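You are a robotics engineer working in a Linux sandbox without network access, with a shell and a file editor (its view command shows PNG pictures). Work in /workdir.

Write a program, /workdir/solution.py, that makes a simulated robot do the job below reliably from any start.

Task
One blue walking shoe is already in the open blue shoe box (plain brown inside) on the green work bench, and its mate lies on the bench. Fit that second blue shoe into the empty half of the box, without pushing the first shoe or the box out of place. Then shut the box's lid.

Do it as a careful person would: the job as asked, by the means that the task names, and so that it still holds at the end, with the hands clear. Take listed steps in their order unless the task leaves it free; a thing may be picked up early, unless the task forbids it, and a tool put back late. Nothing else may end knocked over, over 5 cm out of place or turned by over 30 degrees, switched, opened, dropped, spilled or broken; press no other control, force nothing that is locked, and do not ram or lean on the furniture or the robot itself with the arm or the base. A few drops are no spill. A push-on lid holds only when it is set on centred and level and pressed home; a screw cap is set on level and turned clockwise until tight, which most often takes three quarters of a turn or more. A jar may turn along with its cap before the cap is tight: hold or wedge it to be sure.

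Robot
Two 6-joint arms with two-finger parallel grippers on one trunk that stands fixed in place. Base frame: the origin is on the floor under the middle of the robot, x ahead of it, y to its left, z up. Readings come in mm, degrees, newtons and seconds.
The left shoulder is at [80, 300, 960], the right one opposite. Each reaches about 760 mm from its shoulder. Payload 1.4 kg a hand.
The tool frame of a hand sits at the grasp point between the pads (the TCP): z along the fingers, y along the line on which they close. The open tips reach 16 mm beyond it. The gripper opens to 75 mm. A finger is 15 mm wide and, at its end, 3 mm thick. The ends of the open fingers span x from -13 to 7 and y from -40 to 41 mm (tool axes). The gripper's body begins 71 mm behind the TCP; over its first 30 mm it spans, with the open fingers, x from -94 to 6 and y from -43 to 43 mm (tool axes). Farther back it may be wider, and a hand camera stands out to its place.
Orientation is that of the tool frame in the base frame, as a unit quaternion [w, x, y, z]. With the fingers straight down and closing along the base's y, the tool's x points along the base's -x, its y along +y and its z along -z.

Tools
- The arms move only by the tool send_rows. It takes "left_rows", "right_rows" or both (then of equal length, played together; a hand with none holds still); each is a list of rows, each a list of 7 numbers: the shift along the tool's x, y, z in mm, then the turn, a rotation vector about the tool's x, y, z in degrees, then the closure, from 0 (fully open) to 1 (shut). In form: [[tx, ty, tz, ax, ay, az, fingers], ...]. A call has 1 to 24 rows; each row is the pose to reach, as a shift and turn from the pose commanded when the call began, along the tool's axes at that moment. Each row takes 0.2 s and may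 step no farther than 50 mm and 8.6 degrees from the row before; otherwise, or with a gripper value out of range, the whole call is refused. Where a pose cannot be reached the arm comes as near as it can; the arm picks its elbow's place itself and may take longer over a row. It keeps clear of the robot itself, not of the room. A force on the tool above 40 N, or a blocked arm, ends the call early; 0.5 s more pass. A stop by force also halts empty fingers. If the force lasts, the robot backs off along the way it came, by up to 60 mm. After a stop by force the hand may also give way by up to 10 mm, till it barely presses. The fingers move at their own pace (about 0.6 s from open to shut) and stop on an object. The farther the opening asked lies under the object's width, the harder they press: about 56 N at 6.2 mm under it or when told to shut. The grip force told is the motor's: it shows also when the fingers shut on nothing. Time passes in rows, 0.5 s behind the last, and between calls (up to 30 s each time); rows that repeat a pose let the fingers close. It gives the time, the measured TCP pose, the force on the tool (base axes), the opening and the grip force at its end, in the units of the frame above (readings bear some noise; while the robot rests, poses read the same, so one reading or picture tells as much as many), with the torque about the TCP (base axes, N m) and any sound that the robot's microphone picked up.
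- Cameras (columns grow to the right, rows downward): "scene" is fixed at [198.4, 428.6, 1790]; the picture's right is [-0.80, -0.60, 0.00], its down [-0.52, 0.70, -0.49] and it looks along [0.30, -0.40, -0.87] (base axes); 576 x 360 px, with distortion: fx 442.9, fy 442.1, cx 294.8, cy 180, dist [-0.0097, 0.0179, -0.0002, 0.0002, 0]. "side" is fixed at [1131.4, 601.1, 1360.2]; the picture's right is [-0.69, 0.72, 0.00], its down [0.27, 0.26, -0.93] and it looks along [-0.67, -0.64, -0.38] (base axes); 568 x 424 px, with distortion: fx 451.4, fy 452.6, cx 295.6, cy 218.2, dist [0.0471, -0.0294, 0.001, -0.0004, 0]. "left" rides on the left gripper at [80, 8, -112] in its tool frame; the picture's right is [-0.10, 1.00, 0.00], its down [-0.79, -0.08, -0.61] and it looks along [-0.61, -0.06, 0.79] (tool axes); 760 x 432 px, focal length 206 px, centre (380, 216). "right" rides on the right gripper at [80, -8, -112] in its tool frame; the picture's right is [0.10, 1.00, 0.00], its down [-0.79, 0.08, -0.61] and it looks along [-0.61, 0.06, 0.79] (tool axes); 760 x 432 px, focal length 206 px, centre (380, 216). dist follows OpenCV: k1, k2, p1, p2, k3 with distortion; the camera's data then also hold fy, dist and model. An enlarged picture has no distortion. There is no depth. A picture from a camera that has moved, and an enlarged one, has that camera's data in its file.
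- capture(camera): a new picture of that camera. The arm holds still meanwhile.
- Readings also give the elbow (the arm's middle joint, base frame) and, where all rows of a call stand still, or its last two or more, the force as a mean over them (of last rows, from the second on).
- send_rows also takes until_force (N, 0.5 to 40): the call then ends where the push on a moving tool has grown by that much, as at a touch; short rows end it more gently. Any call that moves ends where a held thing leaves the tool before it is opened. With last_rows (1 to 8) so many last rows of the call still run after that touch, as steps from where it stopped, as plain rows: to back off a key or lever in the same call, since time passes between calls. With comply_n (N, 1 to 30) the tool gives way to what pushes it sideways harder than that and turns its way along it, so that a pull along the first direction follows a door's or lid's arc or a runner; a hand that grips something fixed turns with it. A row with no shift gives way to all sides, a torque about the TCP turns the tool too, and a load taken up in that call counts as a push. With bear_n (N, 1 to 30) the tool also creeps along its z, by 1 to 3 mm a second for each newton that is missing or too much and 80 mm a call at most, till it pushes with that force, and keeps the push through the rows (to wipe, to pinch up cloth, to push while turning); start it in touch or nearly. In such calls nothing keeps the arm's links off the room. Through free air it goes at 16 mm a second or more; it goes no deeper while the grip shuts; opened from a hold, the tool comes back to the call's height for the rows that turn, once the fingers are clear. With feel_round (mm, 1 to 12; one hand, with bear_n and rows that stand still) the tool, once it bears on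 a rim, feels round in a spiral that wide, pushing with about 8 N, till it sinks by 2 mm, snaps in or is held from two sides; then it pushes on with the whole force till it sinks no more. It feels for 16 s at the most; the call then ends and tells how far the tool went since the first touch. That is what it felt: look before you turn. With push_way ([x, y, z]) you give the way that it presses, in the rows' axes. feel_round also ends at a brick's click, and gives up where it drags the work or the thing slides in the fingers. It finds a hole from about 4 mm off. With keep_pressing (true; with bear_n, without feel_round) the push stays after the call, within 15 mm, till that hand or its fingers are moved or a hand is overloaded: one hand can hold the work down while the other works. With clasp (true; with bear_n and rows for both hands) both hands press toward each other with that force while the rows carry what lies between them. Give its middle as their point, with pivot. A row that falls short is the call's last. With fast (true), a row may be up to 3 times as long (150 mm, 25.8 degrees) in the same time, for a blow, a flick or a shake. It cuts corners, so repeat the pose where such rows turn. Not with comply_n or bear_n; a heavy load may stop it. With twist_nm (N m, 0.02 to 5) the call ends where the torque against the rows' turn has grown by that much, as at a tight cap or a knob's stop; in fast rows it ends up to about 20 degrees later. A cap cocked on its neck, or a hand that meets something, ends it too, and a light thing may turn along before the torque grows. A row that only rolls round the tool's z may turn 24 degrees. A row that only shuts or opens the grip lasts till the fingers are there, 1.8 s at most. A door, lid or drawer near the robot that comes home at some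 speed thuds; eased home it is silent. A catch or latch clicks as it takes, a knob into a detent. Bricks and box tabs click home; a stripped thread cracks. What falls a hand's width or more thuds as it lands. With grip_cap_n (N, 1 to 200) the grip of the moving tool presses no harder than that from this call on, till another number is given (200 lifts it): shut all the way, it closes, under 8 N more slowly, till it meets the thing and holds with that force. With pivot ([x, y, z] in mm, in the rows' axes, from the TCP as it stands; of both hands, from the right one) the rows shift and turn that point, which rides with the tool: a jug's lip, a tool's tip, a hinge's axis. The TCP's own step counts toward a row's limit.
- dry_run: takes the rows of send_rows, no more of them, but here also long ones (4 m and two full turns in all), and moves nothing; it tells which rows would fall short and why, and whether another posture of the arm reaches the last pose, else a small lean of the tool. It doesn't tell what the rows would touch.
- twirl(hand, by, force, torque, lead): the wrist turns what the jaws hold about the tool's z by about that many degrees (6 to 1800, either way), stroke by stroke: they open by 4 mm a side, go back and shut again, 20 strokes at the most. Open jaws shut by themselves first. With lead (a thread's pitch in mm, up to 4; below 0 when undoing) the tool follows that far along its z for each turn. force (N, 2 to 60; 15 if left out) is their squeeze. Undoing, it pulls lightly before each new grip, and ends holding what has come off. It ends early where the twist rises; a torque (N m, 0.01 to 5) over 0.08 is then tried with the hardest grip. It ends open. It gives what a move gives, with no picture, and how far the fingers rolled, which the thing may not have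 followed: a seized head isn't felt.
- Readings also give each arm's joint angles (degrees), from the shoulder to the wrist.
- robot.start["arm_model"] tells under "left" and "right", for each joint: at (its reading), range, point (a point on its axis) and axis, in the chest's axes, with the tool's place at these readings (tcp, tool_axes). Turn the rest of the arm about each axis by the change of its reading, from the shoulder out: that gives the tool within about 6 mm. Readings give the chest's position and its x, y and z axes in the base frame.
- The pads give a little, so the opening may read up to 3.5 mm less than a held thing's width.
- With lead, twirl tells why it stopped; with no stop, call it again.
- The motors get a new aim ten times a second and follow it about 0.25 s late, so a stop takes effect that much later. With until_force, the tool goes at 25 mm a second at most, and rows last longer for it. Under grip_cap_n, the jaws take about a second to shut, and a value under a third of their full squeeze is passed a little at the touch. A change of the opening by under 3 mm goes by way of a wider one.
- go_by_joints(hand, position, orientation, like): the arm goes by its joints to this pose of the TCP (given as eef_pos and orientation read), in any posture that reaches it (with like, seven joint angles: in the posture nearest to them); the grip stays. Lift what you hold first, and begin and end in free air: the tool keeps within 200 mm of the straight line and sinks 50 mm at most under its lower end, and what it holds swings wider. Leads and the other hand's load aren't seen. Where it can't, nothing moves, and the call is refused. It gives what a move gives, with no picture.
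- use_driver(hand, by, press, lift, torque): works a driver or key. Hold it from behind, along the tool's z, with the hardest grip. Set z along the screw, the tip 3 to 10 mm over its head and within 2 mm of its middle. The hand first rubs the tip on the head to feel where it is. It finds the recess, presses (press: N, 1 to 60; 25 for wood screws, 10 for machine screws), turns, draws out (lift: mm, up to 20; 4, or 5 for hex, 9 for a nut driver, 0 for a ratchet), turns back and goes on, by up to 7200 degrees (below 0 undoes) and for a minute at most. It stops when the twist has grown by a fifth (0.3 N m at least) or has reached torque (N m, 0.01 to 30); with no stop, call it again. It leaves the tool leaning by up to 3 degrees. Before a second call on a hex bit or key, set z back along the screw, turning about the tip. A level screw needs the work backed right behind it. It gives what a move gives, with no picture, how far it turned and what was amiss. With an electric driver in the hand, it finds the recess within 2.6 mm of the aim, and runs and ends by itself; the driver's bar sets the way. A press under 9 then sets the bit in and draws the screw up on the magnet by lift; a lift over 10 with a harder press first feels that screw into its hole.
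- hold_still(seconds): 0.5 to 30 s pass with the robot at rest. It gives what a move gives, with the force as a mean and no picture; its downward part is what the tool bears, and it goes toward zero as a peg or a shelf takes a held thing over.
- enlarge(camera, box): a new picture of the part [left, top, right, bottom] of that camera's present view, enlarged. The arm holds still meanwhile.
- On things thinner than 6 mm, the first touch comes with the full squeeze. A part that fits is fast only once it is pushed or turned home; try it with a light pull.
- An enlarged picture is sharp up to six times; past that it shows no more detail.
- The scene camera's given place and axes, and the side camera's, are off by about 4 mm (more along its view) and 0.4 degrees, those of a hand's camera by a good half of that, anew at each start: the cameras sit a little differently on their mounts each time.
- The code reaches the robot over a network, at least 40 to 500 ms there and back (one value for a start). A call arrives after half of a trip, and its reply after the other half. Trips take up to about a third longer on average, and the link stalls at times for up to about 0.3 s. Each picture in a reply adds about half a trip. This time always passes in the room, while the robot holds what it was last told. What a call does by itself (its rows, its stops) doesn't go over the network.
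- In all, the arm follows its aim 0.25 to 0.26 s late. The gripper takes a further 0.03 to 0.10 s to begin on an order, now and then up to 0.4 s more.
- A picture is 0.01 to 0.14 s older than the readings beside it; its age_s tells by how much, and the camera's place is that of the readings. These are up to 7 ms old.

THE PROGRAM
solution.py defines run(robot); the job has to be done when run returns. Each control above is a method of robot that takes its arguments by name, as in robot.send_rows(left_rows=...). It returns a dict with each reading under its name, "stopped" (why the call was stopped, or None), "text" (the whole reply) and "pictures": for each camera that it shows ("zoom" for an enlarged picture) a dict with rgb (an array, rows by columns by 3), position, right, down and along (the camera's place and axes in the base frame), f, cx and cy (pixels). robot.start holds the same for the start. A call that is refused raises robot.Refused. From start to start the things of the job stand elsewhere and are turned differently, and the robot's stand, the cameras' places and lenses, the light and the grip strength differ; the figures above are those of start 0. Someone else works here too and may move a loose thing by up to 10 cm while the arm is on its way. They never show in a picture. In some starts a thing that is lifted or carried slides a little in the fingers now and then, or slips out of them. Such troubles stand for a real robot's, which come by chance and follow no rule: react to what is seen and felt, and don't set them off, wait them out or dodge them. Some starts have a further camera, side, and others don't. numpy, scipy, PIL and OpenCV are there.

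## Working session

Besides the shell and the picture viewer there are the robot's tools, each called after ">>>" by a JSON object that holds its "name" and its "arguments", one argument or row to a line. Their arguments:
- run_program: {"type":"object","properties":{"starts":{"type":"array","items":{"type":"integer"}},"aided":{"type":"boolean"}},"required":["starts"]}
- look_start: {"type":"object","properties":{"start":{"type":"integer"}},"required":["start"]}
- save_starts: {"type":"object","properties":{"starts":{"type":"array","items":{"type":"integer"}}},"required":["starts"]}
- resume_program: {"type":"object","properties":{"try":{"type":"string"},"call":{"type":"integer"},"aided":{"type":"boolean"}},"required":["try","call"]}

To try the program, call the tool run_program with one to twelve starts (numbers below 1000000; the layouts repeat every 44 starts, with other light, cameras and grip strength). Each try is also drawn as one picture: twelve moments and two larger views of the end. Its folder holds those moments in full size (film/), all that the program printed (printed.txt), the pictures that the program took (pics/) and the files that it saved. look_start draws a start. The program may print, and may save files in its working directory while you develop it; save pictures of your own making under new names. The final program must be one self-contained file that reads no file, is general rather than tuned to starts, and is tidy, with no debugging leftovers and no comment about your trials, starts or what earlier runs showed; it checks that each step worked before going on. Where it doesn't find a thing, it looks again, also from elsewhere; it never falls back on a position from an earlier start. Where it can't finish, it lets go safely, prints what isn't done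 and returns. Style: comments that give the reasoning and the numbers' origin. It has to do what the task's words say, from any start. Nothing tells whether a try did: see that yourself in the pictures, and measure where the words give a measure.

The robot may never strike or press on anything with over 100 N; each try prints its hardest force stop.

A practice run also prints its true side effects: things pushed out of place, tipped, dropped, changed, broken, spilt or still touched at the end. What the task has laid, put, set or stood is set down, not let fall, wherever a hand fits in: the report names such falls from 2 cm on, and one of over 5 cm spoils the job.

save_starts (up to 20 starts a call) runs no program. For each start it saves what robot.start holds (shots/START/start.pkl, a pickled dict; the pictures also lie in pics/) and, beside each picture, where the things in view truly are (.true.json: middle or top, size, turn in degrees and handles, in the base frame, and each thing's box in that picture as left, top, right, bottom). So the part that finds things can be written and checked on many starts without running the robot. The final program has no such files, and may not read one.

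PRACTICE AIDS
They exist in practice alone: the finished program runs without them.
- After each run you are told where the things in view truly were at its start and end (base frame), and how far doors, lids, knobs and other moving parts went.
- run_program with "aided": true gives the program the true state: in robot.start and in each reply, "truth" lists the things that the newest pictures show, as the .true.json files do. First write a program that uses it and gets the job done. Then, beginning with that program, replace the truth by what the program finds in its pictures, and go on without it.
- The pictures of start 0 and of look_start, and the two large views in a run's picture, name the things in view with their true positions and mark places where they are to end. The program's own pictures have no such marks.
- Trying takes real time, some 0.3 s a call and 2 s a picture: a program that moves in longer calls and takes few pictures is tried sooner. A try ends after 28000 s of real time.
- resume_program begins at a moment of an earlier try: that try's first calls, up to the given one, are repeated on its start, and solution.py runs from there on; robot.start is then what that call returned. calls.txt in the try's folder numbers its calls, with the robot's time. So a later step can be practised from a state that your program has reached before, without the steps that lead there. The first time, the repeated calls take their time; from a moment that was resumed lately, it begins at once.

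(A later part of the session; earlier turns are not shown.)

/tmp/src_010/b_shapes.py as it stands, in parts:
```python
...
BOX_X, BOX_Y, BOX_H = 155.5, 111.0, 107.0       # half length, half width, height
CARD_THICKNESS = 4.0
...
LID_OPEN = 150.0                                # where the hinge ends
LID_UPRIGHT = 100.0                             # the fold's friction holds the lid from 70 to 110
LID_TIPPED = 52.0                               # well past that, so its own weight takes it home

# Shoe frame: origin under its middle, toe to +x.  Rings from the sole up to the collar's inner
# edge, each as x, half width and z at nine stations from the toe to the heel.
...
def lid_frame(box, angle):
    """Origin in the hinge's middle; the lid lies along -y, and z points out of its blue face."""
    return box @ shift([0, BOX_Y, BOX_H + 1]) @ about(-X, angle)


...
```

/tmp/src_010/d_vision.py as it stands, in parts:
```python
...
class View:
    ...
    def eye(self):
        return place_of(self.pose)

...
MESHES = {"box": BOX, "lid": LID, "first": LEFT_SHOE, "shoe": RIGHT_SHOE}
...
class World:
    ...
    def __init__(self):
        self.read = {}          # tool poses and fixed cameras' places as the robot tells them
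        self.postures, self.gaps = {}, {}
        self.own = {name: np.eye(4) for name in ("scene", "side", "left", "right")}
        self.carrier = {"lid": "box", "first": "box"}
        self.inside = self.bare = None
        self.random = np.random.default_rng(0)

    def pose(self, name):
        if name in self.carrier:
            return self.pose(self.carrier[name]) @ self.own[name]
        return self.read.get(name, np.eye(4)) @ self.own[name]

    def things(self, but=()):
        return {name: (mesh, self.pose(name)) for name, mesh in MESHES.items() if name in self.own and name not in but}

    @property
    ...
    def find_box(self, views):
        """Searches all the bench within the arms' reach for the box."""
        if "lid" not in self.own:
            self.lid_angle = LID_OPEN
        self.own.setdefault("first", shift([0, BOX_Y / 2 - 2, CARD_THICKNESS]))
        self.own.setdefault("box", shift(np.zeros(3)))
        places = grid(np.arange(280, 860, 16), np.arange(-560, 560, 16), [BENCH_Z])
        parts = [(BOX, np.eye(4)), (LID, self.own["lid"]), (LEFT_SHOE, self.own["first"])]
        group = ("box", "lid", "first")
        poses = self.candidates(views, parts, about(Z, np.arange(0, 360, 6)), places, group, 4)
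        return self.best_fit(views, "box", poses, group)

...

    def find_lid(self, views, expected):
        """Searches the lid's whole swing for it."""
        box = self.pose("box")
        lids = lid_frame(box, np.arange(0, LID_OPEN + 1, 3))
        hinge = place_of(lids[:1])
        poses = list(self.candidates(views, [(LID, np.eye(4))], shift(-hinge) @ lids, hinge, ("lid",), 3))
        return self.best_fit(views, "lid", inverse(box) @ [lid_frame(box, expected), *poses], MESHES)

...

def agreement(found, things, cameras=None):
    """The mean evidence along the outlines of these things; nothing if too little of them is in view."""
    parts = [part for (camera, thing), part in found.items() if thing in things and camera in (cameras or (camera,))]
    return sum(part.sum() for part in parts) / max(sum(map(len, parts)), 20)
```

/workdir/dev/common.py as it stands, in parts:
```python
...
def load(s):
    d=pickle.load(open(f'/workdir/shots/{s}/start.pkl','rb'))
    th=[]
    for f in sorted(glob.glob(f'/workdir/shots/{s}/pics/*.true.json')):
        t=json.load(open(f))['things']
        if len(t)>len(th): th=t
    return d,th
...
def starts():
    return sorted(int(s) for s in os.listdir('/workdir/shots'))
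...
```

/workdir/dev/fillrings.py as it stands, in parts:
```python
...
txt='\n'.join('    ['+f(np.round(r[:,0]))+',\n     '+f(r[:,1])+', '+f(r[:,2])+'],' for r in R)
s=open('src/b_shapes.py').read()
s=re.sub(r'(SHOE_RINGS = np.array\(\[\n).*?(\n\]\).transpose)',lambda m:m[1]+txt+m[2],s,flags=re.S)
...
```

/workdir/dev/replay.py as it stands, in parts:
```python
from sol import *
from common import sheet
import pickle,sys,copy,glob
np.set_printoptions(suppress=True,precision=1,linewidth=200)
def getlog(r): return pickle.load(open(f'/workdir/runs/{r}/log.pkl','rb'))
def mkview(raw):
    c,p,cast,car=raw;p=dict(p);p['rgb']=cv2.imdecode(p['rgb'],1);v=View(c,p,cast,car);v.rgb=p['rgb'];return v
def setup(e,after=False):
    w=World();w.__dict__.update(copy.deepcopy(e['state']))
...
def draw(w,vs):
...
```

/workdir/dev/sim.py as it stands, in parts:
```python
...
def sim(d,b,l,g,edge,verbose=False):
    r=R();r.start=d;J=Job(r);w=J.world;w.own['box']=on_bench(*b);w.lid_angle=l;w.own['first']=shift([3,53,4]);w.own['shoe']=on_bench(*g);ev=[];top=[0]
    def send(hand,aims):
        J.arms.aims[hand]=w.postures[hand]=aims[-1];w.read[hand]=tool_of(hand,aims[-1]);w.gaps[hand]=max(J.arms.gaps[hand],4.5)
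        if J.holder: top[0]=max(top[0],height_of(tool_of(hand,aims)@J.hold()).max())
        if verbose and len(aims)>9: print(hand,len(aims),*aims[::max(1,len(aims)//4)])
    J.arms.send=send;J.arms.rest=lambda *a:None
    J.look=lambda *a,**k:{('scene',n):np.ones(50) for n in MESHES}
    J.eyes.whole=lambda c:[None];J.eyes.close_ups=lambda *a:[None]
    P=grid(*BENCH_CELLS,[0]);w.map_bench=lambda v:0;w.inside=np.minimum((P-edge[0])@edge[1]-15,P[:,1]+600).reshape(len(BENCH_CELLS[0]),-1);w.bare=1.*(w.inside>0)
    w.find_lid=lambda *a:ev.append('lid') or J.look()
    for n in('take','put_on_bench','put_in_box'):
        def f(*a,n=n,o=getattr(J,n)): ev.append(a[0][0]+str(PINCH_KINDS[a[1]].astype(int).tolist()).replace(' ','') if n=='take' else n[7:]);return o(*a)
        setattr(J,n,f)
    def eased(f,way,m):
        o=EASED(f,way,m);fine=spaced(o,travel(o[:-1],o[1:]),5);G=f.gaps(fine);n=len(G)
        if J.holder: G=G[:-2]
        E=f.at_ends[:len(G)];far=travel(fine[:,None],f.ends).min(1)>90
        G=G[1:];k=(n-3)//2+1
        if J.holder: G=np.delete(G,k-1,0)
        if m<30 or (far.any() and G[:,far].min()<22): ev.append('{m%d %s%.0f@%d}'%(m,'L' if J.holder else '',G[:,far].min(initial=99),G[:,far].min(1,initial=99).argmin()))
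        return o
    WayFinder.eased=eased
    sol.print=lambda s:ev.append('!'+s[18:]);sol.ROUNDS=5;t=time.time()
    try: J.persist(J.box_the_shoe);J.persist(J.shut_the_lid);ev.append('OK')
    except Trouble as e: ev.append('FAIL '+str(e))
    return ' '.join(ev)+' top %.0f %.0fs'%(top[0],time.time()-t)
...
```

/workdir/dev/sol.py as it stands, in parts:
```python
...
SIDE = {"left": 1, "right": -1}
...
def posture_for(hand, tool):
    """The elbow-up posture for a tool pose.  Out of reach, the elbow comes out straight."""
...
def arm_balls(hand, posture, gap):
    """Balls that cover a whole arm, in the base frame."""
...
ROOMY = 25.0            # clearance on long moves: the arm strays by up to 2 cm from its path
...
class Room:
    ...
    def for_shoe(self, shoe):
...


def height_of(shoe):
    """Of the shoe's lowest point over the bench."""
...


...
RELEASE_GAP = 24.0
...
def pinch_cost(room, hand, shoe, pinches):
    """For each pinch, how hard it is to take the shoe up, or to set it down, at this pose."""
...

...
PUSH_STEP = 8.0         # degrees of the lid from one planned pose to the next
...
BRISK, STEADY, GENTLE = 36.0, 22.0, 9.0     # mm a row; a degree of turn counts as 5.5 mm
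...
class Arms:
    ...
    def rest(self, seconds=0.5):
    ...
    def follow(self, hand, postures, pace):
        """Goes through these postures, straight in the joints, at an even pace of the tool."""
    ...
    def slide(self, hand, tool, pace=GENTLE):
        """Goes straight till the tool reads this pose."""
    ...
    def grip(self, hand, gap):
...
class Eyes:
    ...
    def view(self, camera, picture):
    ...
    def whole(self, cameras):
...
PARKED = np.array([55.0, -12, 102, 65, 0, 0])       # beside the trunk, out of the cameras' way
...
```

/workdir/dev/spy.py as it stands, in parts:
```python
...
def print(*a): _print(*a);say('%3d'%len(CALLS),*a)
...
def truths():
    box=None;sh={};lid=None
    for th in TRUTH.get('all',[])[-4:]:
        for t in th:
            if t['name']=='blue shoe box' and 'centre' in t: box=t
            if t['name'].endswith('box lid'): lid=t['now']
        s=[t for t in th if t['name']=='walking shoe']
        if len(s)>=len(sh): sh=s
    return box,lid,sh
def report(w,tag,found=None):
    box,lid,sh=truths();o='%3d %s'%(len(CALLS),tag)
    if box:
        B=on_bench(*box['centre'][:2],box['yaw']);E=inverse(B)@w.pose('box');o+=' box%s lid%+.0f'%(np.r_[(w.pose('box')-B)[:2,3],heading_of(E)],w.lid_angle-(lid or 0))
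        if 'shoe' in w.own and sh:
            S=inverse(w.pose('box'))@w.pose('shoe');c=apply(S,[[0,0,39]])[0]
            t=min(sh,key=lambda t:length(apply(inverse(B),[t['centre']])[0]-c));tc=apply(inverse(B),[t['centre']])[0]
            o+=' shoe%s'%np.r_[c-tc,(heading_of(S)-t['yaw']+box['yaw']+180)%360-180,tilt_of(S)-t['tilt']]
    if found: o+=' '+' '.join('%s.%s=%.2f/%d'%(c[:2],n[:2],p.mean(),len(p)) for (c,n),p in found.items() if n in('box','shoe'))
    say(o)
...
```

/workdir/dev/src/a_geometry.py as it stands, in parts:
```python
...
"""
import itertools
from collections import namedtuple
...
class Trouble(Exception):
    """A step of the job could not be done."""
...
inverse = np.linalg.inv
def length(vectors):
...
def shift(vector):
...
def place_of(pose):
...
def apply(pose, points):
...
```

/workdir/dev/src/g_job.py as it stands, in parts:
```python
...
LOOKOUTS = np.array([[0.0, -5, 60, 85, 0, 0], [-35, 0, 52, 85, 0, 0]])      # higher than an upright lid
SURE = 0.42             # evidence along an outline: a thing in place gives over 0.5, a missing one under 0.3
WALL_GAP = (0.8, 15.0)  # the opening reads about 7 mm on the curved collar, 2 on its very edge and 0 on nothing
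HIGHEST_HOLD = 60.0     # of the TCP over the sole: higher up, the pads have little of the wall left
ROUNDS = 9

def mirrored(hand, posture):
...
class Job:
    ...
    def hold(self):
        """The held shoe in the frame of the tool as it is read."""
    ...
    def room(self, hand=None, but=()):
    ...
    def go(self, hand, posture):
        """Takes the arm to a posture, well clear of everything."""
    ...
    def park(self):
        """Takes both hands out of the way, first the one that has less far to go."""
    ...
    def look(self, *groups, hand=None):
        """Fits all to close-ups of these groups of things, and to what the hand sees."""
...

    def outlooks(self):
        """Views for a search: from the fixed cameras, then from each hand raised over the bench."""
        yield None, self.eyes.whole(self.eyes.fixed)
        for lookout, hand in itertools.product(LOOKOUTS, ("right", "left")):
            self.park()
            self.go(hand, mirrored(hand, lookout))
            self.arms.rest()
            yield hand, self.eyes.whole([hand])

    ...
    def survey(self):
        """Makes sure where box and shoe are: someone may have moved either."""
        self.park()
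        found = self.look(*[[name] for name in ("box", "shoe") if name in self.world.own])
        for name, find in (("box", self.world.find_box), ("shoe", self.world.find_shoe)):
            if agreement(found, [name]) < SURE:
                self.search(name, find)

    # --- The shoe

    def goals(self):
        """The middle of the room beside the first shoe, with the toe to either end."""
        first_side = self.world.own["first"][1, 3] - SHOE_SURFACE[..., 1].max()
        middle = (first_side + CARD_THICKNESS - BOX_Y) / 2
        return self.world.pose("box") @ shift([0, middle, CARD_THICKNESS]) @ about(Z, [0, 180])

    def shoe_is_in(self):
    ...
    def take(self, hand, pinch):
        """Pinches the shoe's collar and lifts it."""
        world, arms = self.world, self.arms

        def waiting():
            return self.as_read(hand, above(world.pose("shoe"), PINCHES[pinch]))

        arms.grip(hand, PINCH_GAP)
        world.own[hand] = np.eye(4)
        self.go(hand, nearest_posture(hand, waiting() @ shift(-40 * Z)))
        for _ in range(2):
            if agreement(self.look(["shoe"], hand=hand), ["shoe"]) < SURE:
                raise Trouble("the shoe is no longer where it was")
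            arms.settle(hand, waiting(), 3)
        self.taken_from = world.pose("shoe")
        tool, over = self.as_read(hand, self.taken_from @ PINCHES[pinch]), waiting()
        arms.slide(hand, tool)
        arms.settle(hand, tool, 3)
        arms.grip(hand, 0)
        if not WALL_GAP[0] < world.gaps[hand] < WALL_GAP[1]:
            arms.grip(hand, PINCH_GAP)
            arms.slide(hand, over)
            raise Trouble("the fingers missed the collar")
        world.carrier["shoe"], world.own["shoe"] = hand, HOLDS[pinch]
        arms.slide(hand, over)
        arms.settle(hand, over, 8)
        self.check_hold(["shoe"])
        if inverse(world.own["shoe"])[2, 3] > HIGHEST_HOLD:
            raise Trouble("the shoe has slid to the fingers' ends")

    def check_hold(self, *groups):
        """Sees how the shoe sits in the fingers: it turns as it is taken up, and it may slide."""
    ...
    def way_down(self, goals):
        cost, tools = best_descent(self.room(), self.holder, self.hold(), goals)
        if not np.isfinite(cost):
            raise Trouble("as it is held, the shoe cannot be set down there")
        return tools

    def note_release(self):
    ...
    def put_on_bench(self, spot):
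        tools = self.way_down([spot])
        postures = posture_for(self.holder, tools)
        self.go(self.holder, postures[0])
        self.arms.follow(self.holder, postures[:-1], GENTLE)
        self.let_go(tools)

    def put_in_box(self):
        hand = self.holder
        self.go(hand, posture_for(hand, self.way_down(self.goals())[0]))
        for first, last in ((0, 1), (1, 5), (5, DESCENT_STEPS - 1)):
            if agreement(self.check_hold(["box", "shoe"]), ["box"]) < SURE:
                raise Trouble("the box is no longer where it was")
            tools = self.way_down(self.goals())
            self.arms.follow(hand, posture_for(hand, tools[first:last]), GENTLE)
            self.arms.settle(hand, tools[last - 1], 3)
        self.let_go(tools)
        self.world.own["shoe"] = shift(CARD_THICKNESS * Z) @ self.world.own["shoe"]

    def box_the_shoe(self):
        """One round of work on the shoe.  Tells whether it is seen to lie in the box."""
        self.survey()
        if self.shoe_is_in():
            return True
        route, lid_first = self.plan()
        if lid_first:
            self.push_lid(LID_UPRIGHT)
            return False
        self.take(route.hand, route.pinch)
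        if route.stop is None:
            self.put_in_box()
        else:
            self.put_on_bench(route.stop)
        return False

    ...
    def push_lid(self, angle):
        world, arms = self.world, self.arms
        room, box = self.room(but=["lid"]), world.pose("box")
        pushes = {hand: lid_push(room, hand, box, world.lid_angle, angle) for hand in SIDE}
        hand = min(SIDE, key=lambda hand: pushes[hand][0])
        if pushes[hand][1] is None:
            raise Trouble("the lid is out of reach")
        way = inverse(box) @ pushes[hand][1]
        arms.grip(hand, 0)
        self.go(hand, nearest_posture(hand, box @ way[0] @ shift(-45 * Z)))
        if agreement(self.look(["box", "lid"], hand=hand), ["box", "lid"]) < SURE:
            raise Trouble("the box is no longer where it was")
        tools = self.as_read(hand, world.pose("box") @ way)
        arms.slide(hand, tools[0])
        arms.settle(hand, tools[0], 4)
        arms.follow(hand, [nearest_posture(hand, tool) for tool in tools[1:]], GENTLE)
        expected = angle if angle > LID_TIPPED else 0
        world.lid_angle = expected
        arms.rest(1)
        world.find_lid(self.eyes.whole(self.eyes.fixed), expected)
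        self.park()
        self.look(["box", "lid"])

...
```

```bash
cd /workdir/dev; export OMP_NUM_THREADS=1 OPENBLAS_NUM_THREADS=1; python - <<'E'
p='src/d_vision.py';s=open(p).read()
s=s.replace('''        return {name: (mesh, self.pose(name)) for name, mesh in MESHES.items() if name in self.own and name not in but}
''','''        known = [name for name in MESHES if name in self.own and self.carrier.get(name, name) in self.own]
        return {name: (MESHES[name], self.pose(name)) for name in known if name not in but}
''')
s=s.replace('''        self.carrier = {"lid": "box", "first": "box"}
''','''        # A search for the box expects the lid wide open and the first shoe in the half by the hinge.
        self.own.update(lid=lid_frame(np.eye(4), LID_OPEN), first=shift([0, BOX_Y / 2 - 2, CARD_THICKNESS]))
        self.carrier = {"lid": "box", "first": "box"}
''')
s=s.replace('''        if "lid" not in self.own:
            self.lid_angle = LID_OPEN
        self.own.setdefault("first", shift([0, BOX_Y / 2 - 2, CARD_THICKNESS]))
        self.own.setdefault("box", shift(np.zeros(3)))
''','')
open(p,'w').write(s)

p='src/g_job.py';s=open(p).read()
a=s.index("    def outlooks(self):");b=s.index("    # --- The shoe")
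s=s[:a]+'''    def spot(self, name, hand=None):
        """Searches the fixed cameras' pictures, or a hand's, for a thing.  Tells whether a closer look bears it out."""
        world, before = self.world, dict(self.world.own)
        find = world.find_box if name == "box" else world.find_shoe
        if find(self.eyes.whole([hand] if hand else self.eyes.fixed)):
            if agreement(self.look([name], hand=hand), [name]) > SURE:
                return True
        world.own = before
        return False

    def search(self, name):
        """Searches for a thing with the fixed cameras, then with each hand raised over the bench."""
        if self.spot(name):
            return
        for lookout, hand in itertools.product(LOOKOUTS, ("right", "left")):
            self.go(hand, mirrored(hand, lookout))
            self.arms.rest()
            seen = self.spot(name, hand)
            self.park()
            if seen:
                return
        raise Trouble(f"the {name} is nowhere to be seen")

    def survey(self, *names):
        """Makes sure where these things are, with the arms out of the way: someone may have moved them."""
        self.park()
        found = self.look(*[[name] for name in names if name in self.world.own])
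        for name in names:
            if agreement(found, [name]) < SURE:
                self.search(name)

    def expect(self, name, found):
        """Breaks off a step if a thing is not seen in its place.  The arm needs the new place to draw back."""
        if agreement(found, [name]) < SURE:
            self.spot(name)
            raise Trouble(f"the {name} is no longer where it was")

    def see_lid(self):
        """The lid's angle, wherever in its swing it has come to rest."""
        self.world.find_lid(self.eyes.whole(self.eyes.fixed))
        self.expect("box", self.look(["box", "lid"]))
        return self.world.lid_angle

'''+s[b:]
s=s.replace('''            if agreement(self.look(["shoe"], hand=hand), ["shoe"]) < SURE:
                raise Trouble("the shoe is no longer where it was")
''','''            self.expect("shoe", self.look(["shoe"], hand=hand))
''')
s=s.replace('''            if agreement(self.check_hold(["box", "shoe"]), ["box"]) < SURE:
                raise Trouble("the box is no longer where it was")
''','''            self.expect("box", self.check_hold(["box", "shoe"]))
''')
s=s.replace('''        if agreement(self.look(["box", "lid"], hand=hand), ["box", "lid"]) < SURE:
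            raise Trouble("the box is no longer where it was")
''','''        self.expect("box", self.look(["box", "lid"], hand=hand))
''')
s=s.replace('''        self.survey()
        if self.shoe_is_in''','''        self.survey("box", "shoe")
        if self.shoe_is_in''')
s=s.replace('raise Trouble("as it is held, the shoe cannot be set down there")','raise Trouble("the arm cannot set the shoe down there with this hold")')
s=s.replace('''        tools = self.way_down([spot])
        postures = posture_for(self.holder, tools)
        self.go(self.holder, postures[0])
        self.arms.follow(self.holder, postures[:-1], GENTLE)
''','''        self.go(self.holder, posture_for(self.holder, self.way_down([spot])[0]))
        self.check_hold(["shoe"])
        tools = self.way_down([spot])
        self.arms.follow(self.holder, posture_for(self.holder, tools[:-1]), GENTLE)
''')
a=s.index("        expected = angle if angle");
s=s[:a]+'''        world.lid_angle = angle if angle > LID_TIPPED else 0
        arms.rest(1)
        self.see_lid()

    def shut_the_lid(self):
        """One round of work on the lid.  Tells whether it is seen to be shut."""
        self.survey("box")
        angle = self.see_lid()
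        if angle > LID_SHUT:
            self.push_lid(LID_TIPPED if angle > LID_TIPPED + PUSH_STEP else 0)
        return angle <= LID_SHUT

    # --- The whole

    def free_hands(self):
        """After a setback, a shoe that is still held is set down: where it was taken from, or else close by."""
        world, hand = self.world, self.holder
        if not hand:
            return
        spots = np.concatenate([[self.taken_from], self.spots()])
        cost = pinch_cost(self.room(), hand, spots, inverse([self.hold()]))[:, 0]
        cost += length(place_of(spots) - place_of(self.taken_from)) / 200
        for spot in spots[np.argsort(cost)[:4]]:
            if world.gaps[hand] < WALL_GAP[0]:
                break
            try:
                return self.put_on_bench(spot)
            except self.troubles as trouble:
                print(f"Trying another place: {trouble}.")
                if not self.holder:
                    return
        else:
            self.lower_in_place()
        self.note_release()
        self.arms.grip(hand, RELEASE_GAP)

    def lower_in_place(self):
        """The last resort: takes the held shoe straight down onto whatever lies under it."""
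        shoe = self.world.pose("shoe")
        steps = shift(np.outer(-np.arange(0, max(height_of(shoe), 1), 3), Z))
        gaps = self.room().for_shoe(steps @ shoe)
        lowest = np.argmax(np.r_[gaps < min(0, gaps[0]) - 3, True]) - 1
        self.arms.slide(self.holder, steps[lowest] @ self.world.read[self.holder])

    def persist(self, step):
        """Repeats a step till it has worked, unless it meets the same trouble time after time."""
        troubles = []
        for _ in range(ROUNDS):
            try:
                if step():
                    return
                troubles.clear()
            except self.troubles as trouble:
                print(f"Looking again: {trouble}.")
                self.free_hands()
                troubles.append(str(trouble))
                if troubles.count(str(trouble)) == 4:
                    raise
        raise Trouble("it did not work in several tries")

    def work(self):
        # A first search comes before any move, so that the arms keep clear of the box from the start.
        if self.spot("box"):
            self.spot("shoe")
        for step in (self.box_the_shoe, self.shut_the_lid):
            self.persist(step)
            self.to_do.pop(0)


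def run(robot):
    job = Job(robot)
    try:
        job.work()
        print("Done: both shoes are in the box, and its lid is shut.")
    except job.troubles as trouble:
        print(f"Not done: {' and '.join(job.to_do)}.  The reason: {trouble}.")
        with contextlib.suppress(*job.troubles):
            job.park()
'''
s=s.replace("ROUNDS = 9","ROUNDS = 12")
s=s.replace("def spot(self","def sight(self").replace("self.spot(","self.sight(")
open(p,'w').write(s)
p='src/a_geometry.py';s=open(p).read()
s=s.replace("import itertools","import contextlib\nimport itertools");open(p,'w').write(s)
p='src/b_shapes.py';s=open(p).read()
s=s.replace("takes it home\n","takes it home\nLID_SHUT = 2.5                                  # on its flap it would stand at 6 degrees\n");open(p,'w').write(s)
p='src/d_vision.py';s=open(p).read()
s=s.replace("def find_lid(self, views, expected):","def find_lid(self, views):").replace("inverse(box) @ [lid_frame(box, expected), *poses]",'inverse(box) @ [self.pose("lid"), *poses]');open(p,'w').write(s)
p='sim.py';s=open(p).read()
s=s.replace("w.find_lid=lambda *a:ev.append('lid') or J.look()","w.find_lid=lambda *a:J.look()").replace("'put_in_box'):","'put_in_box','push_lid'):")
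open(p,'w').write(s)
E
sh build.sh spy; python sim.py 1 4; grep -h "look" ../runs/010_start{0,1,5,8,9,10,16,20,26}/dbg.txt | grep -o "lid[-+][0-9]*" | sort | uniq -c; for s in 0 1 5 8 9 10 16 20 26; do tail -4 ../runs/010_start$s/dbg.txt | head -2 | cut -c1-220; done
```

```text
1 r[-1,180,43,-58,7] box d OK top 147 11s
4 d r[1,180,15,-38,7] box {m22 L39@9} d OK top 360 20s
     34 lid+0
     12 lid+1
     11 lid-0
     12 lid-1
# 135 ['heard: thud']
142 look sc.bo=0.82/181 sc.sh=0.87/2 si.bo=0.88/328
# 92 ['heard: thud']
 99 look sc.bo=0.68/252 sc.sh=0.97/2 si.bo=0.77/266
# 75 ['heard: thud']
 82 look sc.bo=0.84/186 si.bo=0.50/351 si.sh=0.79/9
# 66 ['heard: thud']
 73 look sc.bo=0.64/276 si.bo=0.85/297
# 70 ['heard: thud']
 77 look sc.bo=0.82/232 si.bo=0.55/287 si.sh=0.49/2
# 68 ['heard: thud']
 75 look sc.bo=0.79/249 si.bo=0.61/183
# 77 ['heard: thud']
 84 look sc.bo=0.76/247 si.bo=0.00/53
# 126 ['heard: thud']
133 look sc.bo=0.73/258 si.bo=0.72/360
# 77 ['heard: thud']
 84 look sc.bo=0.62/295 si.bo=0.74/342
```

```bash
cd /workdir/dev; export OMP_NUM_THREADS=1 OPENBLAS_NUM_THREADS=1; cut -c1-200 ../runs/010_start16/dbg.txt; python replay.py 010_start16 84
```

```text
  7 look sc.bo=0.81/32 sc.sh=0.78/220 si.bo=0.07/41
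 12 look sc.bo=0.81/214 sc.sh=0.80/107 si.bo=0.00/38
route 2.1 right [ -1 180  43 -38  22] None 933
 19 look box[-5.8 -5.3 -0.7] lid-1 shoe[ 2.  -0.4  0.  -0.1  0. ] sc.bo=0.81/30 sc.sh=0.76/170 ri.sh=0.86/92
 24 look box[-5.5 -4.6 -0.6] lid-1 shoe[ 2.4 -0.4  0.  -0.2  0. ] sc.bo=0.81/31 sc.sh=0.75/168 ri.sh=0.78/103
 37 look box[-6.3 -6.7 -0.7] lid-1 shoe[ 4.3 -0.1  2.3  0.  -0.6] sc.bo=0.82/23 sc.sh=0.76/135 ri.sh=0.33/58
 43 look box[-1.4 -5.8 -0.7] lid-0 shoe[ 1.6  0.5 -1.3 -0.1  1.1] sc.bo=0.83/164 sc.sh=0.81/73 si.bo=0.00/24 ri.bo=0.44/6 ri.sh=0.48/70
 48 look box[-1.6 -5.4 -0.7] lid-0 shoe[ 1.4  0.1 -0.7  0.6  0.6] sc.bo=0.84/169 sc.sh=0.82/72 si.bo=0.00/25 ri.bo=0.29/4 ri.sh=0.48/69
 54 look box[-0.2 -7.6 -0.7] lid+0 shoe[-1.1  0.5  2.2  0.1  0.7] sc.bo=0.84/191 sc.sh=0.85/75 si.bo=0.00/29 ri.bo=0.72/65 ri.sh=0.47/67
 67 look sc.bo=0.81/190 sc.sh=0.89/173 si.bo=0.00/46
 73 look box[-3.5 -5.1 -0.6] lid+0 shoe[ 2.3  0.8  0.  -0.4  0. ] sc.bo=0.81/206 sc.sh=0.92/117 si.bo=0.65/49
# 77 ['heard: thud']
 84 look sc.bo=0.76/247 si.bo=0.00/53
 84 Done: both shoes are in the box, and its lid is shut.
cpu 72 calls 84
```

View /tmp/v.png

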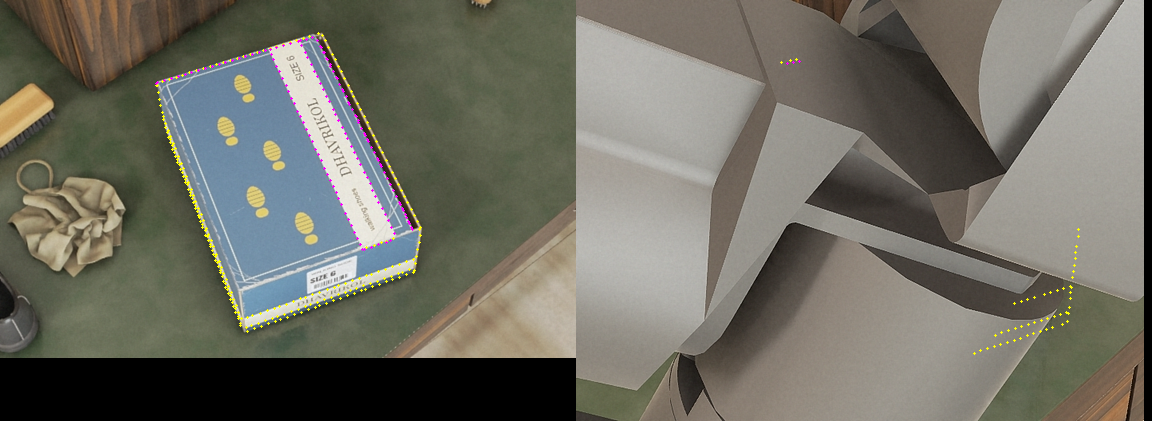

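```bash
cd /workdir/dev; export OMP_NUM_THREADS=1 OPENBLAS_NUM_THREADS=1; cat > x3.py <<'E'
from sol import *
from common import *
o=[]
for s in starts():
    d,th=load(s);r=[]
    for c in('side','scene'):
        p=np.array(d['pictures'][c]['position'])
        B=np.concatenate([arm_balls(h,mirrored(h,PARKED),75) for h in SIDE]);r.append('%s %.0f'%(p.round().astype(int).tolist(),(length(B[:,:3]-p)-B[:,3]).min()))
    print(s,*r)
E
python x3.py | tr -d ' ' | paste - - 
```

```text
0[1131,601,1360]868[198,429,1790]470	1[968,654,1328]709[174,-722,1775]512
2[801,70,1856]894[873,-653,1512]667	3[694,-780,1239]478[604,709,1643]535
4[-464,-1000,1524]824[844,-537,1744]754	5[841,-803,1291]627[176,505,1677]356
6[1349,-175,1301]1123[899,-503,1684]764	7[854,-797,1241]625[881,347,1739]803
8[882,723,1397]655[367,-711,1810]568	9[-526,-922,1433]807[935,369,1648]793
10[1086,624,1274]807[878,-725,1533]695	11[821,-756,1222]576[856,605,1567]669
12[764,-749,1410]557[393,633,1667]426	13[1062,536,1282]779[395,513,1704]435
14[811,-745,1405]598[60,326,1774]460	15[838,-982,1286]713[62,-520,1827]520
16[73,637,1359]169[23,515,2024]720	17[652,-788,1321]456[192,438,1728]408
18[812,-759,1397]601[1022,436,1597]836	19[282,68,2017]768[720,-955,1637]714
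20[380,-221,1932]685[840,-551,1701]724	21[560,-820,1276]394[1030,455,1727]901
22[852,693,1344]609[624,-914,1594]608	23[-508,-782,1456]725[942,-640,1579]755
24[922,-708,1217]654[794,709,1525]614	25[870,604,1432]632[925,-780,1547]757
26[917,-962,1208]756[588,-744,1799]654	27[598,-339,2299]1067[178,-546,1810]493
28[617,-865,1215]465[181,-764,1922]663	29[763,742,1296]532[378,-742,1764]540
30[-16,1968,1508]1432[914,-743,1676]796	31[1050,679,1337]794[92,315,1788]474
```

```bash
cd /workdir/dev; export OMP_NUM_THREADS=1 OPENBLAS_NUM_THREADS=1; python - <<'E'
p='src/d_vision.py';s=open(p).read()
a=s.index("def agreement(")
s=s[:a]+'''def agreement(found, name):
    """The mean evidence along a thing's outlines; little if too little of them is in view.

    Something unknown may stand before one camera, so the best one's word alone counts nearly as much.
    """
    parts = [part for (_, thing), part in found.items() if thing == name]
    together = sum(part.sum() for part in parts) / max(sum(map(len, parts)), 20)
    return max([together] + [part.sum() / max(len(part), 60) - 0.15 for part in parts])


'''
open(p,'w').write(s)
p='src/g_job.py';s=open(p).read()
a=s.index("    def sight(self");b=s.index("    def see_lid(")
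s=s[:a]+'''    def search(self, name, hand=None, to_beat=0.0):
        """Searches the fixed cameras' pictures, or a hand's, for a thing.  Tells whether a closer look bears it out."""
        world, before = self.world, dict(self.world.own)
        find = world.find_box if name == "box" else world.find_shoe
        if find(self.eyes.whole([hand] if hand else self.eyes.fixed)):
            if agreement(self.look([name], hand=hand), name) > max(SURE, to_beat):
                return True
        world.own = before
        return False

    def search_from_above(self, name):
        """Searches with each hand raised over the bench, for what is hidden from the fixed cameras."""
        for lookout, hand in itertools.product(LOOKOUTS, ("right", "left")):
            self.go(hand, mirrored(hand, lookout))
            self.arms.rest()
            seen = self.search(name, hand)
            self.park()
            if seen:
                return
        raise Trouble(f"the {name} is nowhere to be seen")

    def survey(self, *names):
        """Makes sure where these things are, with the arms out of the way: someone may have moved them."""
        self.park()
        found = self.look(*[[name] for name in names if name in self.world.own])
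        for name in names:
            seen = agreement(found, name)
            if seen < CLEAR and not self.search(name, to_beat=seen) and seen < SURE:
                self.search_from_above(name)

    def expect(self, name, found):
        """Breaks off a step if a thing is not seen in its place, or is seen better in another."""
        world, seen = self.world, agreement(found, name)
        if seen < CLEAR:
            before, points = dict(world.own), MESHES[name].points
            self.search(name, to_beat=seen)
            if seen < SURE or length(apply(world.own[name], points) - apply(before[name], points)).max() > ROOMY:
                raise Trouble(f"the {name} is no longer where it was")
            world.own = before

'''+s[b:]
s=s.replace("self.sight(","self.search(")
s=s.replace("SURE = 0.42             # evidence along an outline: a thing in place gives over 0.5, a missing one under 0.3\n","# Evidence along an outline: a missing thing gives under 0.3, one in place 0.5 to 0.9.  A box that\n# is a little way off may give 0.5 too, as its edges run alike.\nSURE, CLEAR = 0.42, 0.6\n")
open(p,'w').write(s)
s=open('spy.py').read()
s=s.replace("    if box:\n","    if box and 'box' in w.own:\n").replace("if n in('box','shoe'))","if n in('box','shoe') and len(p)>9)")
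s=s.replace("for th in TRUTH.get('all',[])[-4:]:","for th in TRUTH.get('all',[])[-6:]:")
open('spy.py','w').write(s)
E
sh build.sh noside; python sim.py 1
```

```text
right 12 [-46.  24.  97.  63.  -1. -46.] [-47.  14.  99.  65.  -0. -35.] [-51.   6.  98.  63.  -0. -23.] [-53.  -4. 100.  64.  -0. -10.]
left 10 [ 5. 23. 94. 60. -0.  0.] [16. 16. 96. 61. -0.  0.] [26.  8. 97. 62. -0.  0.] [38.  0. 99. 63. -0.  0.] [ 49.  -8. 101.  64.  -0.   0.]
right 11 [-51.  -9. 102.  60.   0.   0.] [-44.  -2. 102.  50.   1.   1.] [-36.   4. 102.  40.   2.   2.] [-29.  10. 102.  31.   3.   3.] [-22.  16. 102.  22.   4.   4.] [-16.  22. 102.  13.   5.   5.]
right 18 [-13.  30.  95.  11.   6.   6.] [-6. 30. 88. 15.  9.  6.] [ 0. 31. 79. 18.  9.  7.] [ 9. 35. 69. 22.  8.  5.] [17. 41. 62. 26.  7.  4.]
right 21 [17. 44. 68. 17.  7.  3.] [ 2. 32. 76. 26.  6.  2.] [-15.  19.  84.  38.   4.   2.] [-34.   5.  92.  50.   2.   1.] [-55. -12. 102.  65.   0.   0.]
left 15 [ 52. -10. 104.  63.  -5.  -2.] [ 45.  -5. 110.  58. -19.  -7.] [ 37.   0. 116.  53. -33. -11.] [ 30.   5. 122.  47. -48. -16.] [ 22.  11. 128.  42. -62. -21.]
left 47 [  7.  11. 141.   5. -70. -55.] [ -3.   2. 129.  12. -67. -69.] [-15.   9. 110.  15. -64. -79.] [-25.  25.  90.  14. -60. -86.] [-30.  37.  75.  13. -58. -89.]
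left 23 [-25.  32.  79.  16. -56. -84.] [ -8.  22.  84.  27. -44. -66.] [ 10.  13.  89.  38. -31. -47.] [ 28.   3.  94.  49. -19. -28.] [ 47.  -8. 100.  60.  -5.  -8.]
1 r[-1,180,43,-58,7] box d OK top 147 12s
```

>>> {"name": "run_program", "arguments": {
  "starts": [19,11,12,21,23,27,28,30],
  "aided": true
}}

```text
start 19: the program ran to its end; ended at 497 s after 231 calls; force stops 0; side effects: none; picture: runs/011_start19/film.png
truly, at the start (base frame, mm): walking shoe middle [516.0, -425.0, 819.0], turned -71.0 degrees; blue shoe box top [649.0, -139.0, 783.0], turned -175.0 degrees; blue shoe box lid middle [666.0, -351.0, 948.0], turned to 150.0 degrees (shut 0.0, open 150.0); middle bench drawer middle [506.0, 170.0, 662.0], slid to 0.0 (shut 0.0, open 330.0); olive duster middle [706.0, 284.0, 793.0], its own corners [[768.0, 346.0, 781.0], [649.0, 325.0, 782.0], [649.0, 255.0, 782.0], [770.0, 249.0, 782.0]], 36% lying open; school shoe middle [721.0, 425.0, 815.0], turned 4.0 degrees; school shoe middle [719.0, 535.0, 815.0], turned 4.0 degrees; sole brush middle [650.0, -636.0, 797.0], turned -70.0 degrees; tie of the olive duster middle [805.0, 280.0, 782.0]; right bench drawer middle [506.0, -337.0, 662.0], slid to 0.0 (shut 0.0, open 330.0)
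truly, at the end (base frame, mm): walking shoe middle [635.0, -91.0, 823.0], turned 6.0 degrees; blue shoe box top [649.0, -139.0, 783.0], turned -175.0 degrees; blue shoe box lid middle [660.0, -272.0, 1004.0], turned to 101.6 degrees (shut 0.0, open 150.0)
truly, parts that move: blue shoe box lid turns from 0 (shut) to 150 (open) degrees: 150 at the start, 101 to 150 on the way, 101.6 at the end; middle bench drawer slides from 0 (shut) to 330 (open) mm: 0 at the start, 0 to 0 on the way, 0 at the end; right bench drawer slides from 0 (shut) to 330 (open) mm: 0 at the start, 0 to 0 on the way, 0 at the end; right small cupboard door turns from 0 (shut) to 112 (open) degrees: 0 at the start, 0 to 0 on the way, 0 at the end; left small cupboard door turns from 0 (shut) to 112 (open) degrees: 0 at the start, 0 to 0 on the way, 0 at the end
Looking again: the shoe is no longer where it was.
Looking again: the shoe is nowhere to be seen.
Looking again: the shoe is nowhere to be seen.
Looking again: the shoe is nowhere to be seen.
Looking again: the shoe is nowhere to be seen.
Not done: the second shoe is not in the box and the lid is not shut.  The reason: the shoe is nowhere to be seen.

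start 11: the program ran to its end; ended at 183 s after 91 calls; force stops 0; side effects: none; picture: runs/011_start11/film.png
truly, at the start (base frame, mm): walking shoe middle [383.0, -243.0, 819.0], turned -53.0 degrees; blue shoe box lid middle [525.0, 247.0, 948.0], turned to 150.0 degrees (shut 0.0, open 150.0); sole brush middle [600.0, -469.0, 797.0], turned -70.0 degrees; school shoe middle [671.0, 375.0, 815.0], turned 4.0 degrees; school shoe middle [669.0, 485.0, 815.0], turned 4.0 degrees; olive duster middle [656.0, 234.0, 793.0], its own corners [[718.0, 296.0, 781.0], [599.0, 275.0, 782.0], [599.0, 205.0, 782.0], [720.0, 199.0, 782.0]], 36% lying open; walking shoe middle [505.0, 89.0, 823.0], turned -8.0 degrees; blue shoe box middle [495.0, 37.0, 833.0], turned -8.0 degrees; flat sandal middle [674.0, 637.0, 807.0], turned -12.0 degrees; tie of the olive duster middle [755.0, 230.0, 782.0]; right small cupboard door middle [824.0, -319.0, 1002.0], turned to 0.0 degrees (shut 0.0, open 112.0)
truly, at the end (base frame, mm): walking shoe middle [489.0, -12.0, 823.0], turned -8.0 degrees; blue shoe box lid middle [494.0, 30.0, 887.0], turned to -0.0 degrees (shut 0.0, open 150.0)
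truly, parts that move: blue shoe box lid turns from 0 (shut) to 150 (open) degrees: 150 at the start, -0 to 150 on the way, -0 at the end; right small cupboard door turns from 0 (shut) to 112 (open) degrees: 0 at the start, 0 to 0 on the way, 0 at the end; right bench drawer slides from 0 (shut) to 330 (open) mm: 0 at the start, 0 to 0 on the way, 0 at the end; left small cupboard door turns from 0 (shut) to 112 (open) degrees: 0 at the start, 0 to 0 on the way, 0 at the end
Done: both shoes are in the box, and its lid is shut.

start 12: the program ran to its end; ended at 137 s after 76 calls; force stops 0; side effects: none; picture: runs/011_start12/film.png
truly, at the start (base frame, mm): walking shoe middle [438.0, -221.0, 819.0], turned 5.0 degrees; blue shoe box top [567.0, 56.0, 783.0], turned -29.0 degrees; blue shoe box lid middle [671.0, 241.0, 948.0], turned to 150.0 degrees (shut 0.0, open 150.0); right bench drawer middle [506.0, -287.0, 662.0], slid to 0.0 (shut 0.0, open 330.0); middle bench drawer middle [506.0, 220.0, 662.0], slid to 0.0 (shut 0.0, open 330.0); sole brush middle [593.0, -480.0, 797.0], turned -70.0 degrees; walking shoe middle [595.0, 100.0, 823.0], turned -29.0 degrees; blue shoe box middle [567.0, 56.0, 833.0], turned -29.0 degrees; olive duster middle [706.0, 334.0, 793.0], its own corners [[768.0, 396.0, 781.0], [649.0, 375.0, 782.0], [649.0, 305.0, 782.0], [770.0, 299.0, 782.0]], 36% lying open; school shoe middle [721.0, 475.0, 815.0], turned 4.0 degrees; tie of the olive duster middle [805.0, 330.0, 782.0]; school shoe middle [719.0, 585.0, 815.0], turned 4.0 degrees
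truly, at the end (base frame, mm): walking shoe middle [541.0, 17.0, 823.0], turned -31.0 degrees; blue shoe box top [567.0, 56.0, 783.0], turned -29.0 degrees; blue shoe box lid middle [564.0, 50.0, 887.0], turned to -0.0 degrees (shut 0.0, open 150.0)
truly, parts that move: blue shoe box lid turns from 0 (shut) to 150 (open) degrees: 150 at the start, -0 to 150 on the way, -0 at the end; right bench drawer slides from 0 (shut) to 330 (open) mm: 0 at the start, 0 to 0 on the way, 0 at the end; middle bench drawer slides from 0 (shut) to 330 (open) mm: 0 at the start, 0 to 0 on the way, 0 at the end; left small cupboard door turns from 0 (shut) to 112 (open) degrees: 0 at the start, 0 to 0 on the way, 0 at the end; left bench drawer slides from 0 (shut) to 330 (open) mm: 0 at the start, 0 to 0 on the way, 0 at the end
Done: both shoes are in the box, and its lid is shut.

start 21: the program ran to its end; ended at 232 s after 102 calls; force stops 0; side effects: none; picture: runs/011_start21/film.png
truly, at the start (base frame, mm): walking shoe middle [609.0, -256.0, 819.0], turned -11.0 degrees; blue shoe box lid middle [690.0, 346.0, 948.0], turned to 150.0 degrees (shut 0.0, open 150.0); right bench drawer middle [556.0, -287.0, 662.0], slid to 0.0 (shut 0.0, open 330.0); middle bench drawer middle [556.0, 220.0, 662.0], slid to 0.0 (shut 0.0, open 330.0); walking shoe middle [674.0, 187.0, 823.0], turned -7.0 degrees; blue shoe box middle [665.0, 135.0, 833.0], turned -7.0 degrees; sole brush middle [700.0, -405.0, 797.0], turned -70.0 degrees; olive duster middle [756.0, 334.0, 793.0], its own corners [[818.0, 396.0, 781.0], [699.0, 375.0, 782.0], [699.0, 305.0, 782.0], [820.0, 299.0, 782.0]], 36% lying open; school shoe middle [771.0, 475.0, 815.0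], turned 4.0 degrees
truly, at the end (base frame, mm): walking shoe middle [659.0, 87.0, 823.0], turned -5.0 degrees; blue shoe box lid middle [664.0, 128.0, 887.0], turned to -0.0 degrees (shut 0.0, open 150.0)
truly, parts that move: blue shoe box lid turns from 0 (shut) to 150 (open) degrees: 150 at the start, -0 to 150 on the way, -0 at the end; right bench drawer slides from 0 (shut) to 330 (open) mm: 0 at the start, 0 to 0 on the way, 0 at the end; middle bench drawer slides from 0 (shut) to 330 (open) mm: 0 at the start, 0 to 0 on the way, 0 at the end; right small cupboard door turns from 0 (shut) to 112 (open) degrees: 0 at the start, 0 to 0 on the way, 0 at the end; left small cupboard door turns from 0 (shut) to 112 (open) degrees: 0 at the start, 0 to 0 on the way, 0 at the end; left bench drawer slides from 0 (shut) to 330 (open) mm: 0 at the start, 0 to 0 on the way, 0 at the end
Done: both shoes are in the box, and its lid is shut.

start 23: the program ran to its end; ended at 313 s after 118 calls; force stops 0; side effects: none; picture: runs/011_start23/film.png
truly, at the start (base frame, mm): walking shoe middle [478.0, -349.0, 819.0], turned 142.0 degrees; blue shoe box top [514.0, 7.0, 783.0], turned -171.0 degrees; blue shoe box lid middle [549.0, -203.0, 948.0], turned to 150.0 degrees (shut 0.0, open 150.0); right bench drawer middle [556.0, -387.0, 662.0], slid to 0.0 (shut 0.0, open 330.0); sole brush middle [615.0, -580.0, 797.0], turned -70.0 degrees; blue shoe box middle [514.0, 7.0, 833.0], turned -171.0 degrees; middle bench drawer middle [556.0, 120.0, 662.0], slid to 0.0 (shut 0.0, open 330.0); walking shoe middle [520.0, -45.0, 823.0], turned -171.0 degrees; olive duster middle [756.0, 234.0, 793.0], its own corners [[818.0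, 296.0, 781.0], [699.0, 275.0, 782.0], [699.0, 205.0, 782.0], [820.0, 199.0, 782.0]], 36% lying open; school shoe middle [771.0, 375.0, 815.0], turned 4.0 degrees; left bench drawer middle [556.0, 627.0, 662.0], slid to 0.0 (shut 0.0, open 330.0); school shoe middle [769.0, 485.0, 815.0], turned 4.0 degrees
truly, at the end (base frame, mm): walking shoe middle [512.0, 59.0, 823.0], turned -171.0 degrees; blue shoe box lid middle [513.0, 14.0, 887.0], turned to -0.0 degrees (shut 0.0, open 150.0)
truly, parts that move: blue shoe box lid turns from 0 (shut) to 150 (open) degrees: 150 at the start, -0 to 150 on the way, -0 at the end; right bench drawer slides from 0 (shut) to 330 (open) mm: 0 at the start, 0 to 0 on the way, 0 at the end; middle bench drawer slides from 0 (shut) to 330 (open) mm: 0 at the start, 0 to 0 on the way, 0 at the end; left bench drawer slides from 0 (shut) to 330 (open) mm: 0 at the start, 0 to 0 on the way, 0 at the end; right small cupboard door turns from 0 (shut) to 112 (open) degrees: 0 at the start, 0 to 0 on the way, 0 at the end; left small cupboard door turns from 0 (shut) to 112 (open) degrees: 0 at the start, 0 to 0 on the way, 0 at the end
Looking again: the shoe is no longer where it was.
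Done: both shoes are in the box, and its lid is shut.

start 27: the program ran to its end; ended at 212 s after 104 calls; force stops 0; side effects: none; picture: runs/011_start27/film.png
truly, at the start (base frame, mm): walking shoe middle [426.0, -399.0, 819.0], turned 58.0 degrees; blue shoe box top [606.0, 35.0, 783.0], turned 174.0 degrees; blue shoe box lid middle [582.0, -176.0, 948.0], turned to 150.0 degrees (shut 0.0, open 150.0); right bench drawer middle [506.0, -337.0, 662.0], slid to 0.0 (shut 0.0, open 330.0); middle bench drawer middle [506.0, 170.0, 662.0], slid to 0.0 (shut 0.0, open 330.0); sole brush middle [588.0, -530.0, 797.0], turned -70.0 degrees; olive duster middle [706.0, 284.0, 793.0], its own corners [[768.0, 346.0, 781.0], [649.0, 325.0, 782.0], [649.0, 255.0, 782.0], [770.0, 249.0, 782.0]], 36% lying open; blue shoe box middle [606.0, 35.0, 833.0], turned 174.0 degrees; walking shoe middle [597.0, -17.0, 823.0], turned 174.0 degrees; school shoe middle [721.0, 425.0, 815.0], turned 4.0 degrees; school shoe middle [719.0, 535.0, 815.0], turned 4.0 degrees; tie of the olive duster middle [805.0, 280.0, 782.0]; left bench drawer middle [506.0, 677.0, 662.0], slid to 0.0 (shut 0.0, open 330.0)
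truly, at the end (base frame, mm): walking shoe middle [601.0, 93.0, 823.0], turned -3.0 degrees; blue shoe box top [606.0, 35.0, 783.0], turned 174.0 degrees; blue shoe box lid middle [607.0, 42.0, 887.0], turned to -0.0 degrees (shut 0.0, open 150.0); sole brush middle [588.0, -530.0, 797.0], turned -70.0 degrees
truly, parts that move: blue shoe box lid turns from 0 (shut) to 150 (open) degrees: 150 at the start, -0 to 150 on the way, -0 at the end; right bench drawer slides from 0 (shut) to 330 (open) mm: 0 at the start, 0 to 0 on the way, 0 at the end; middle bench drawer slides from 0 (shut) to 330 (open) mm: 0 at the start, 0 to 0 on the way, 0 at the end; left bench drawer slides from 0 (shut) to 330 (open) mm: 0 at the start, 0 to 0 on the way, 0 at the end; right small cupboard door turns from 0 (shut) to 112 (open) degrees: 0 at the start, 0 to 0 on the way, 0 at the end; left small cupboard door turns from 0 (shut) to 112 (open) degrees: 0 at the start, 0 to 0 on the way, 0 at the end
Looking again: the right arm did not get there (it fell short).
Looking again: the right arm did not get there (it fell short).
Done: both shoes are in the box, and its lid is shut.

start 28: the program ran to its end; ended at 284 s after 144 calls; force stops 0; side effects: none; picture: runs/011_start28/film.png
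truly, at the start (base frame, mm): walking shoe middle [589.0, -248.0, 819.0], turned 157.0 degrees; blue shoe box lid middle [715.0, -207.0, 948.0], turned to 150.0 degrees (shut 0.0, open 150.0); right bench drawer middle [556.0, -337.0, 662.0], slid to 0.0 (shut 0.0, open 330.0); middle bench drawer middle [556.0, 170.0, 662.0], slid to 0.0 (shut 0.0, open 330.0); sole brush middle [700.0, -488.0, 797.0], turned -70.0 degrees; olive duster middle [756.0, 284.0, 793.0], its own corners [[818.0, 346.0, 781.0], [699.0, 325.0, 782.0], [699.0, 255.0, 782.0], [820.0, 249.0, 782.0]], 36% lying open; walking shoe middle [680.0, -51.0, 823.0], turned -168.0 degrees; school shoe middle [771.0, 425.0, 815.0], turned 4.0 degrees; blue shoe box middle [672.0, 1.0, 833.0], turned -168.0 degrees
truly, at the end (base frame, mm): walking shoe middle [663.0, 50.0, 823.0], turned 12.0 degrees; blue shoe box lid middle [671.0, 8.0, 887.0], turned to -0.0 degrees (shut 0.0, open 150.0)
truly, parts that move: blue shoe box lid turns from 0 (shut) to 150 (open) degrees: 150 at the start, -0 to 150 on the way, -0 at the end; right bench drawer slides from 0 (shut) to 330 (open) mm: 0 at the start, 0 to 0 on the way, 0 at the end; middle bench drawer slides from 0 (shut) to 330 (open) mm: 0 at the start, 0 to 0 on the way, 0 at the end; right small cupboard door turns from 0 (shut) to 112 (open) degrees: 0 at the start, 0 to 0 on the way, 0 at the end; left small cupboard door turns from 0 (shut) to 112 (open) degrees: 0 at the start, 0 to 0 on the way, 0 at the end
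Done: both shoes are in the box, and its lid is shut.

start 30: the program ran to its end; ended at 205 s after 117 calls; force stops 0; side effects: none; picture: runs/011_start30/film.png
truly, at the start (base frame, mm): walking shoe middle [415.0, -384.0, 819.0], turned -131.0 degrees; blue shoe box top [655.0, -15.0, 783.0], turned 118.0 degrees; blue shoe box lid middle [467.0, -114.0, 948.0], turned to 150.0 degrees (shut 0.0, open 150.0); middle bench drawer middle [506.0, 170.0, 662.0], slid to 0.0 (shut 0.0, open 330.0); olive duster middle [706.0, 284.0, 793.0], its own corners [[768.0, 346.0, 781.0], [649.0, 325.0, 782.0], [649.0, 255.0, 782.0], [770.0, 249.0, 782.0]], 36% lying open; sole brush middle [618.0, -530.0, 797.0], turned -70.0 degrees; school shoe middle [721.0, 425.0, 815.0], turned 4.0 degrees; right bench drawer middle [506.0, -337.0, 662.0], slid to 0.0 (shut 0.0, open 330.0); walking shoe middle [607.0, -37.0, 823.0], turned 118.0 degrees; blue shoe box middle [655.0, -15.0, 833.0], turned 118.0 degrees; school shoe middle [719.0, 535.0, 815.0], turned 4.0 degrees; tie of the olive duster middle [805.0, 280.0, 782.0]
truly, at the end (base frame, mm): walking shoe middle [700.0, 16.0, 823.0], turned -60.0 degrees; blue shoe box lid middle [661.0, -12.0, 887.0], turned to -0.0 degrees (shut 0.0, open 150.0)
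truly, parts that move: blue shoe box lid turns from 0 (shut) to 150 (open) degrees: 150 at the start, -0 to 150 on the way, -0 at the end; middle bench drawer slides from 0 (shut) to 330 (open) mm: 0 at the start, 0 to 0 on the way, 0 at the end; right bench drawer slides from 0 (shut) to 330 (open) mm: 0 at the start, 0 to 0 on the way, 0 at the end; left small cupboard door turns from 0 (shut) to 112 (open) degrees: 0 at the start, 0 to 0 on the way, 0 at the end; right small cupboard door turns from 0 (shut) to 112 (open) degrees: 0 at the start, 0 to 0 on the way, 0 at the end
Done: both shoes are in the box, and its lid is shut.
```

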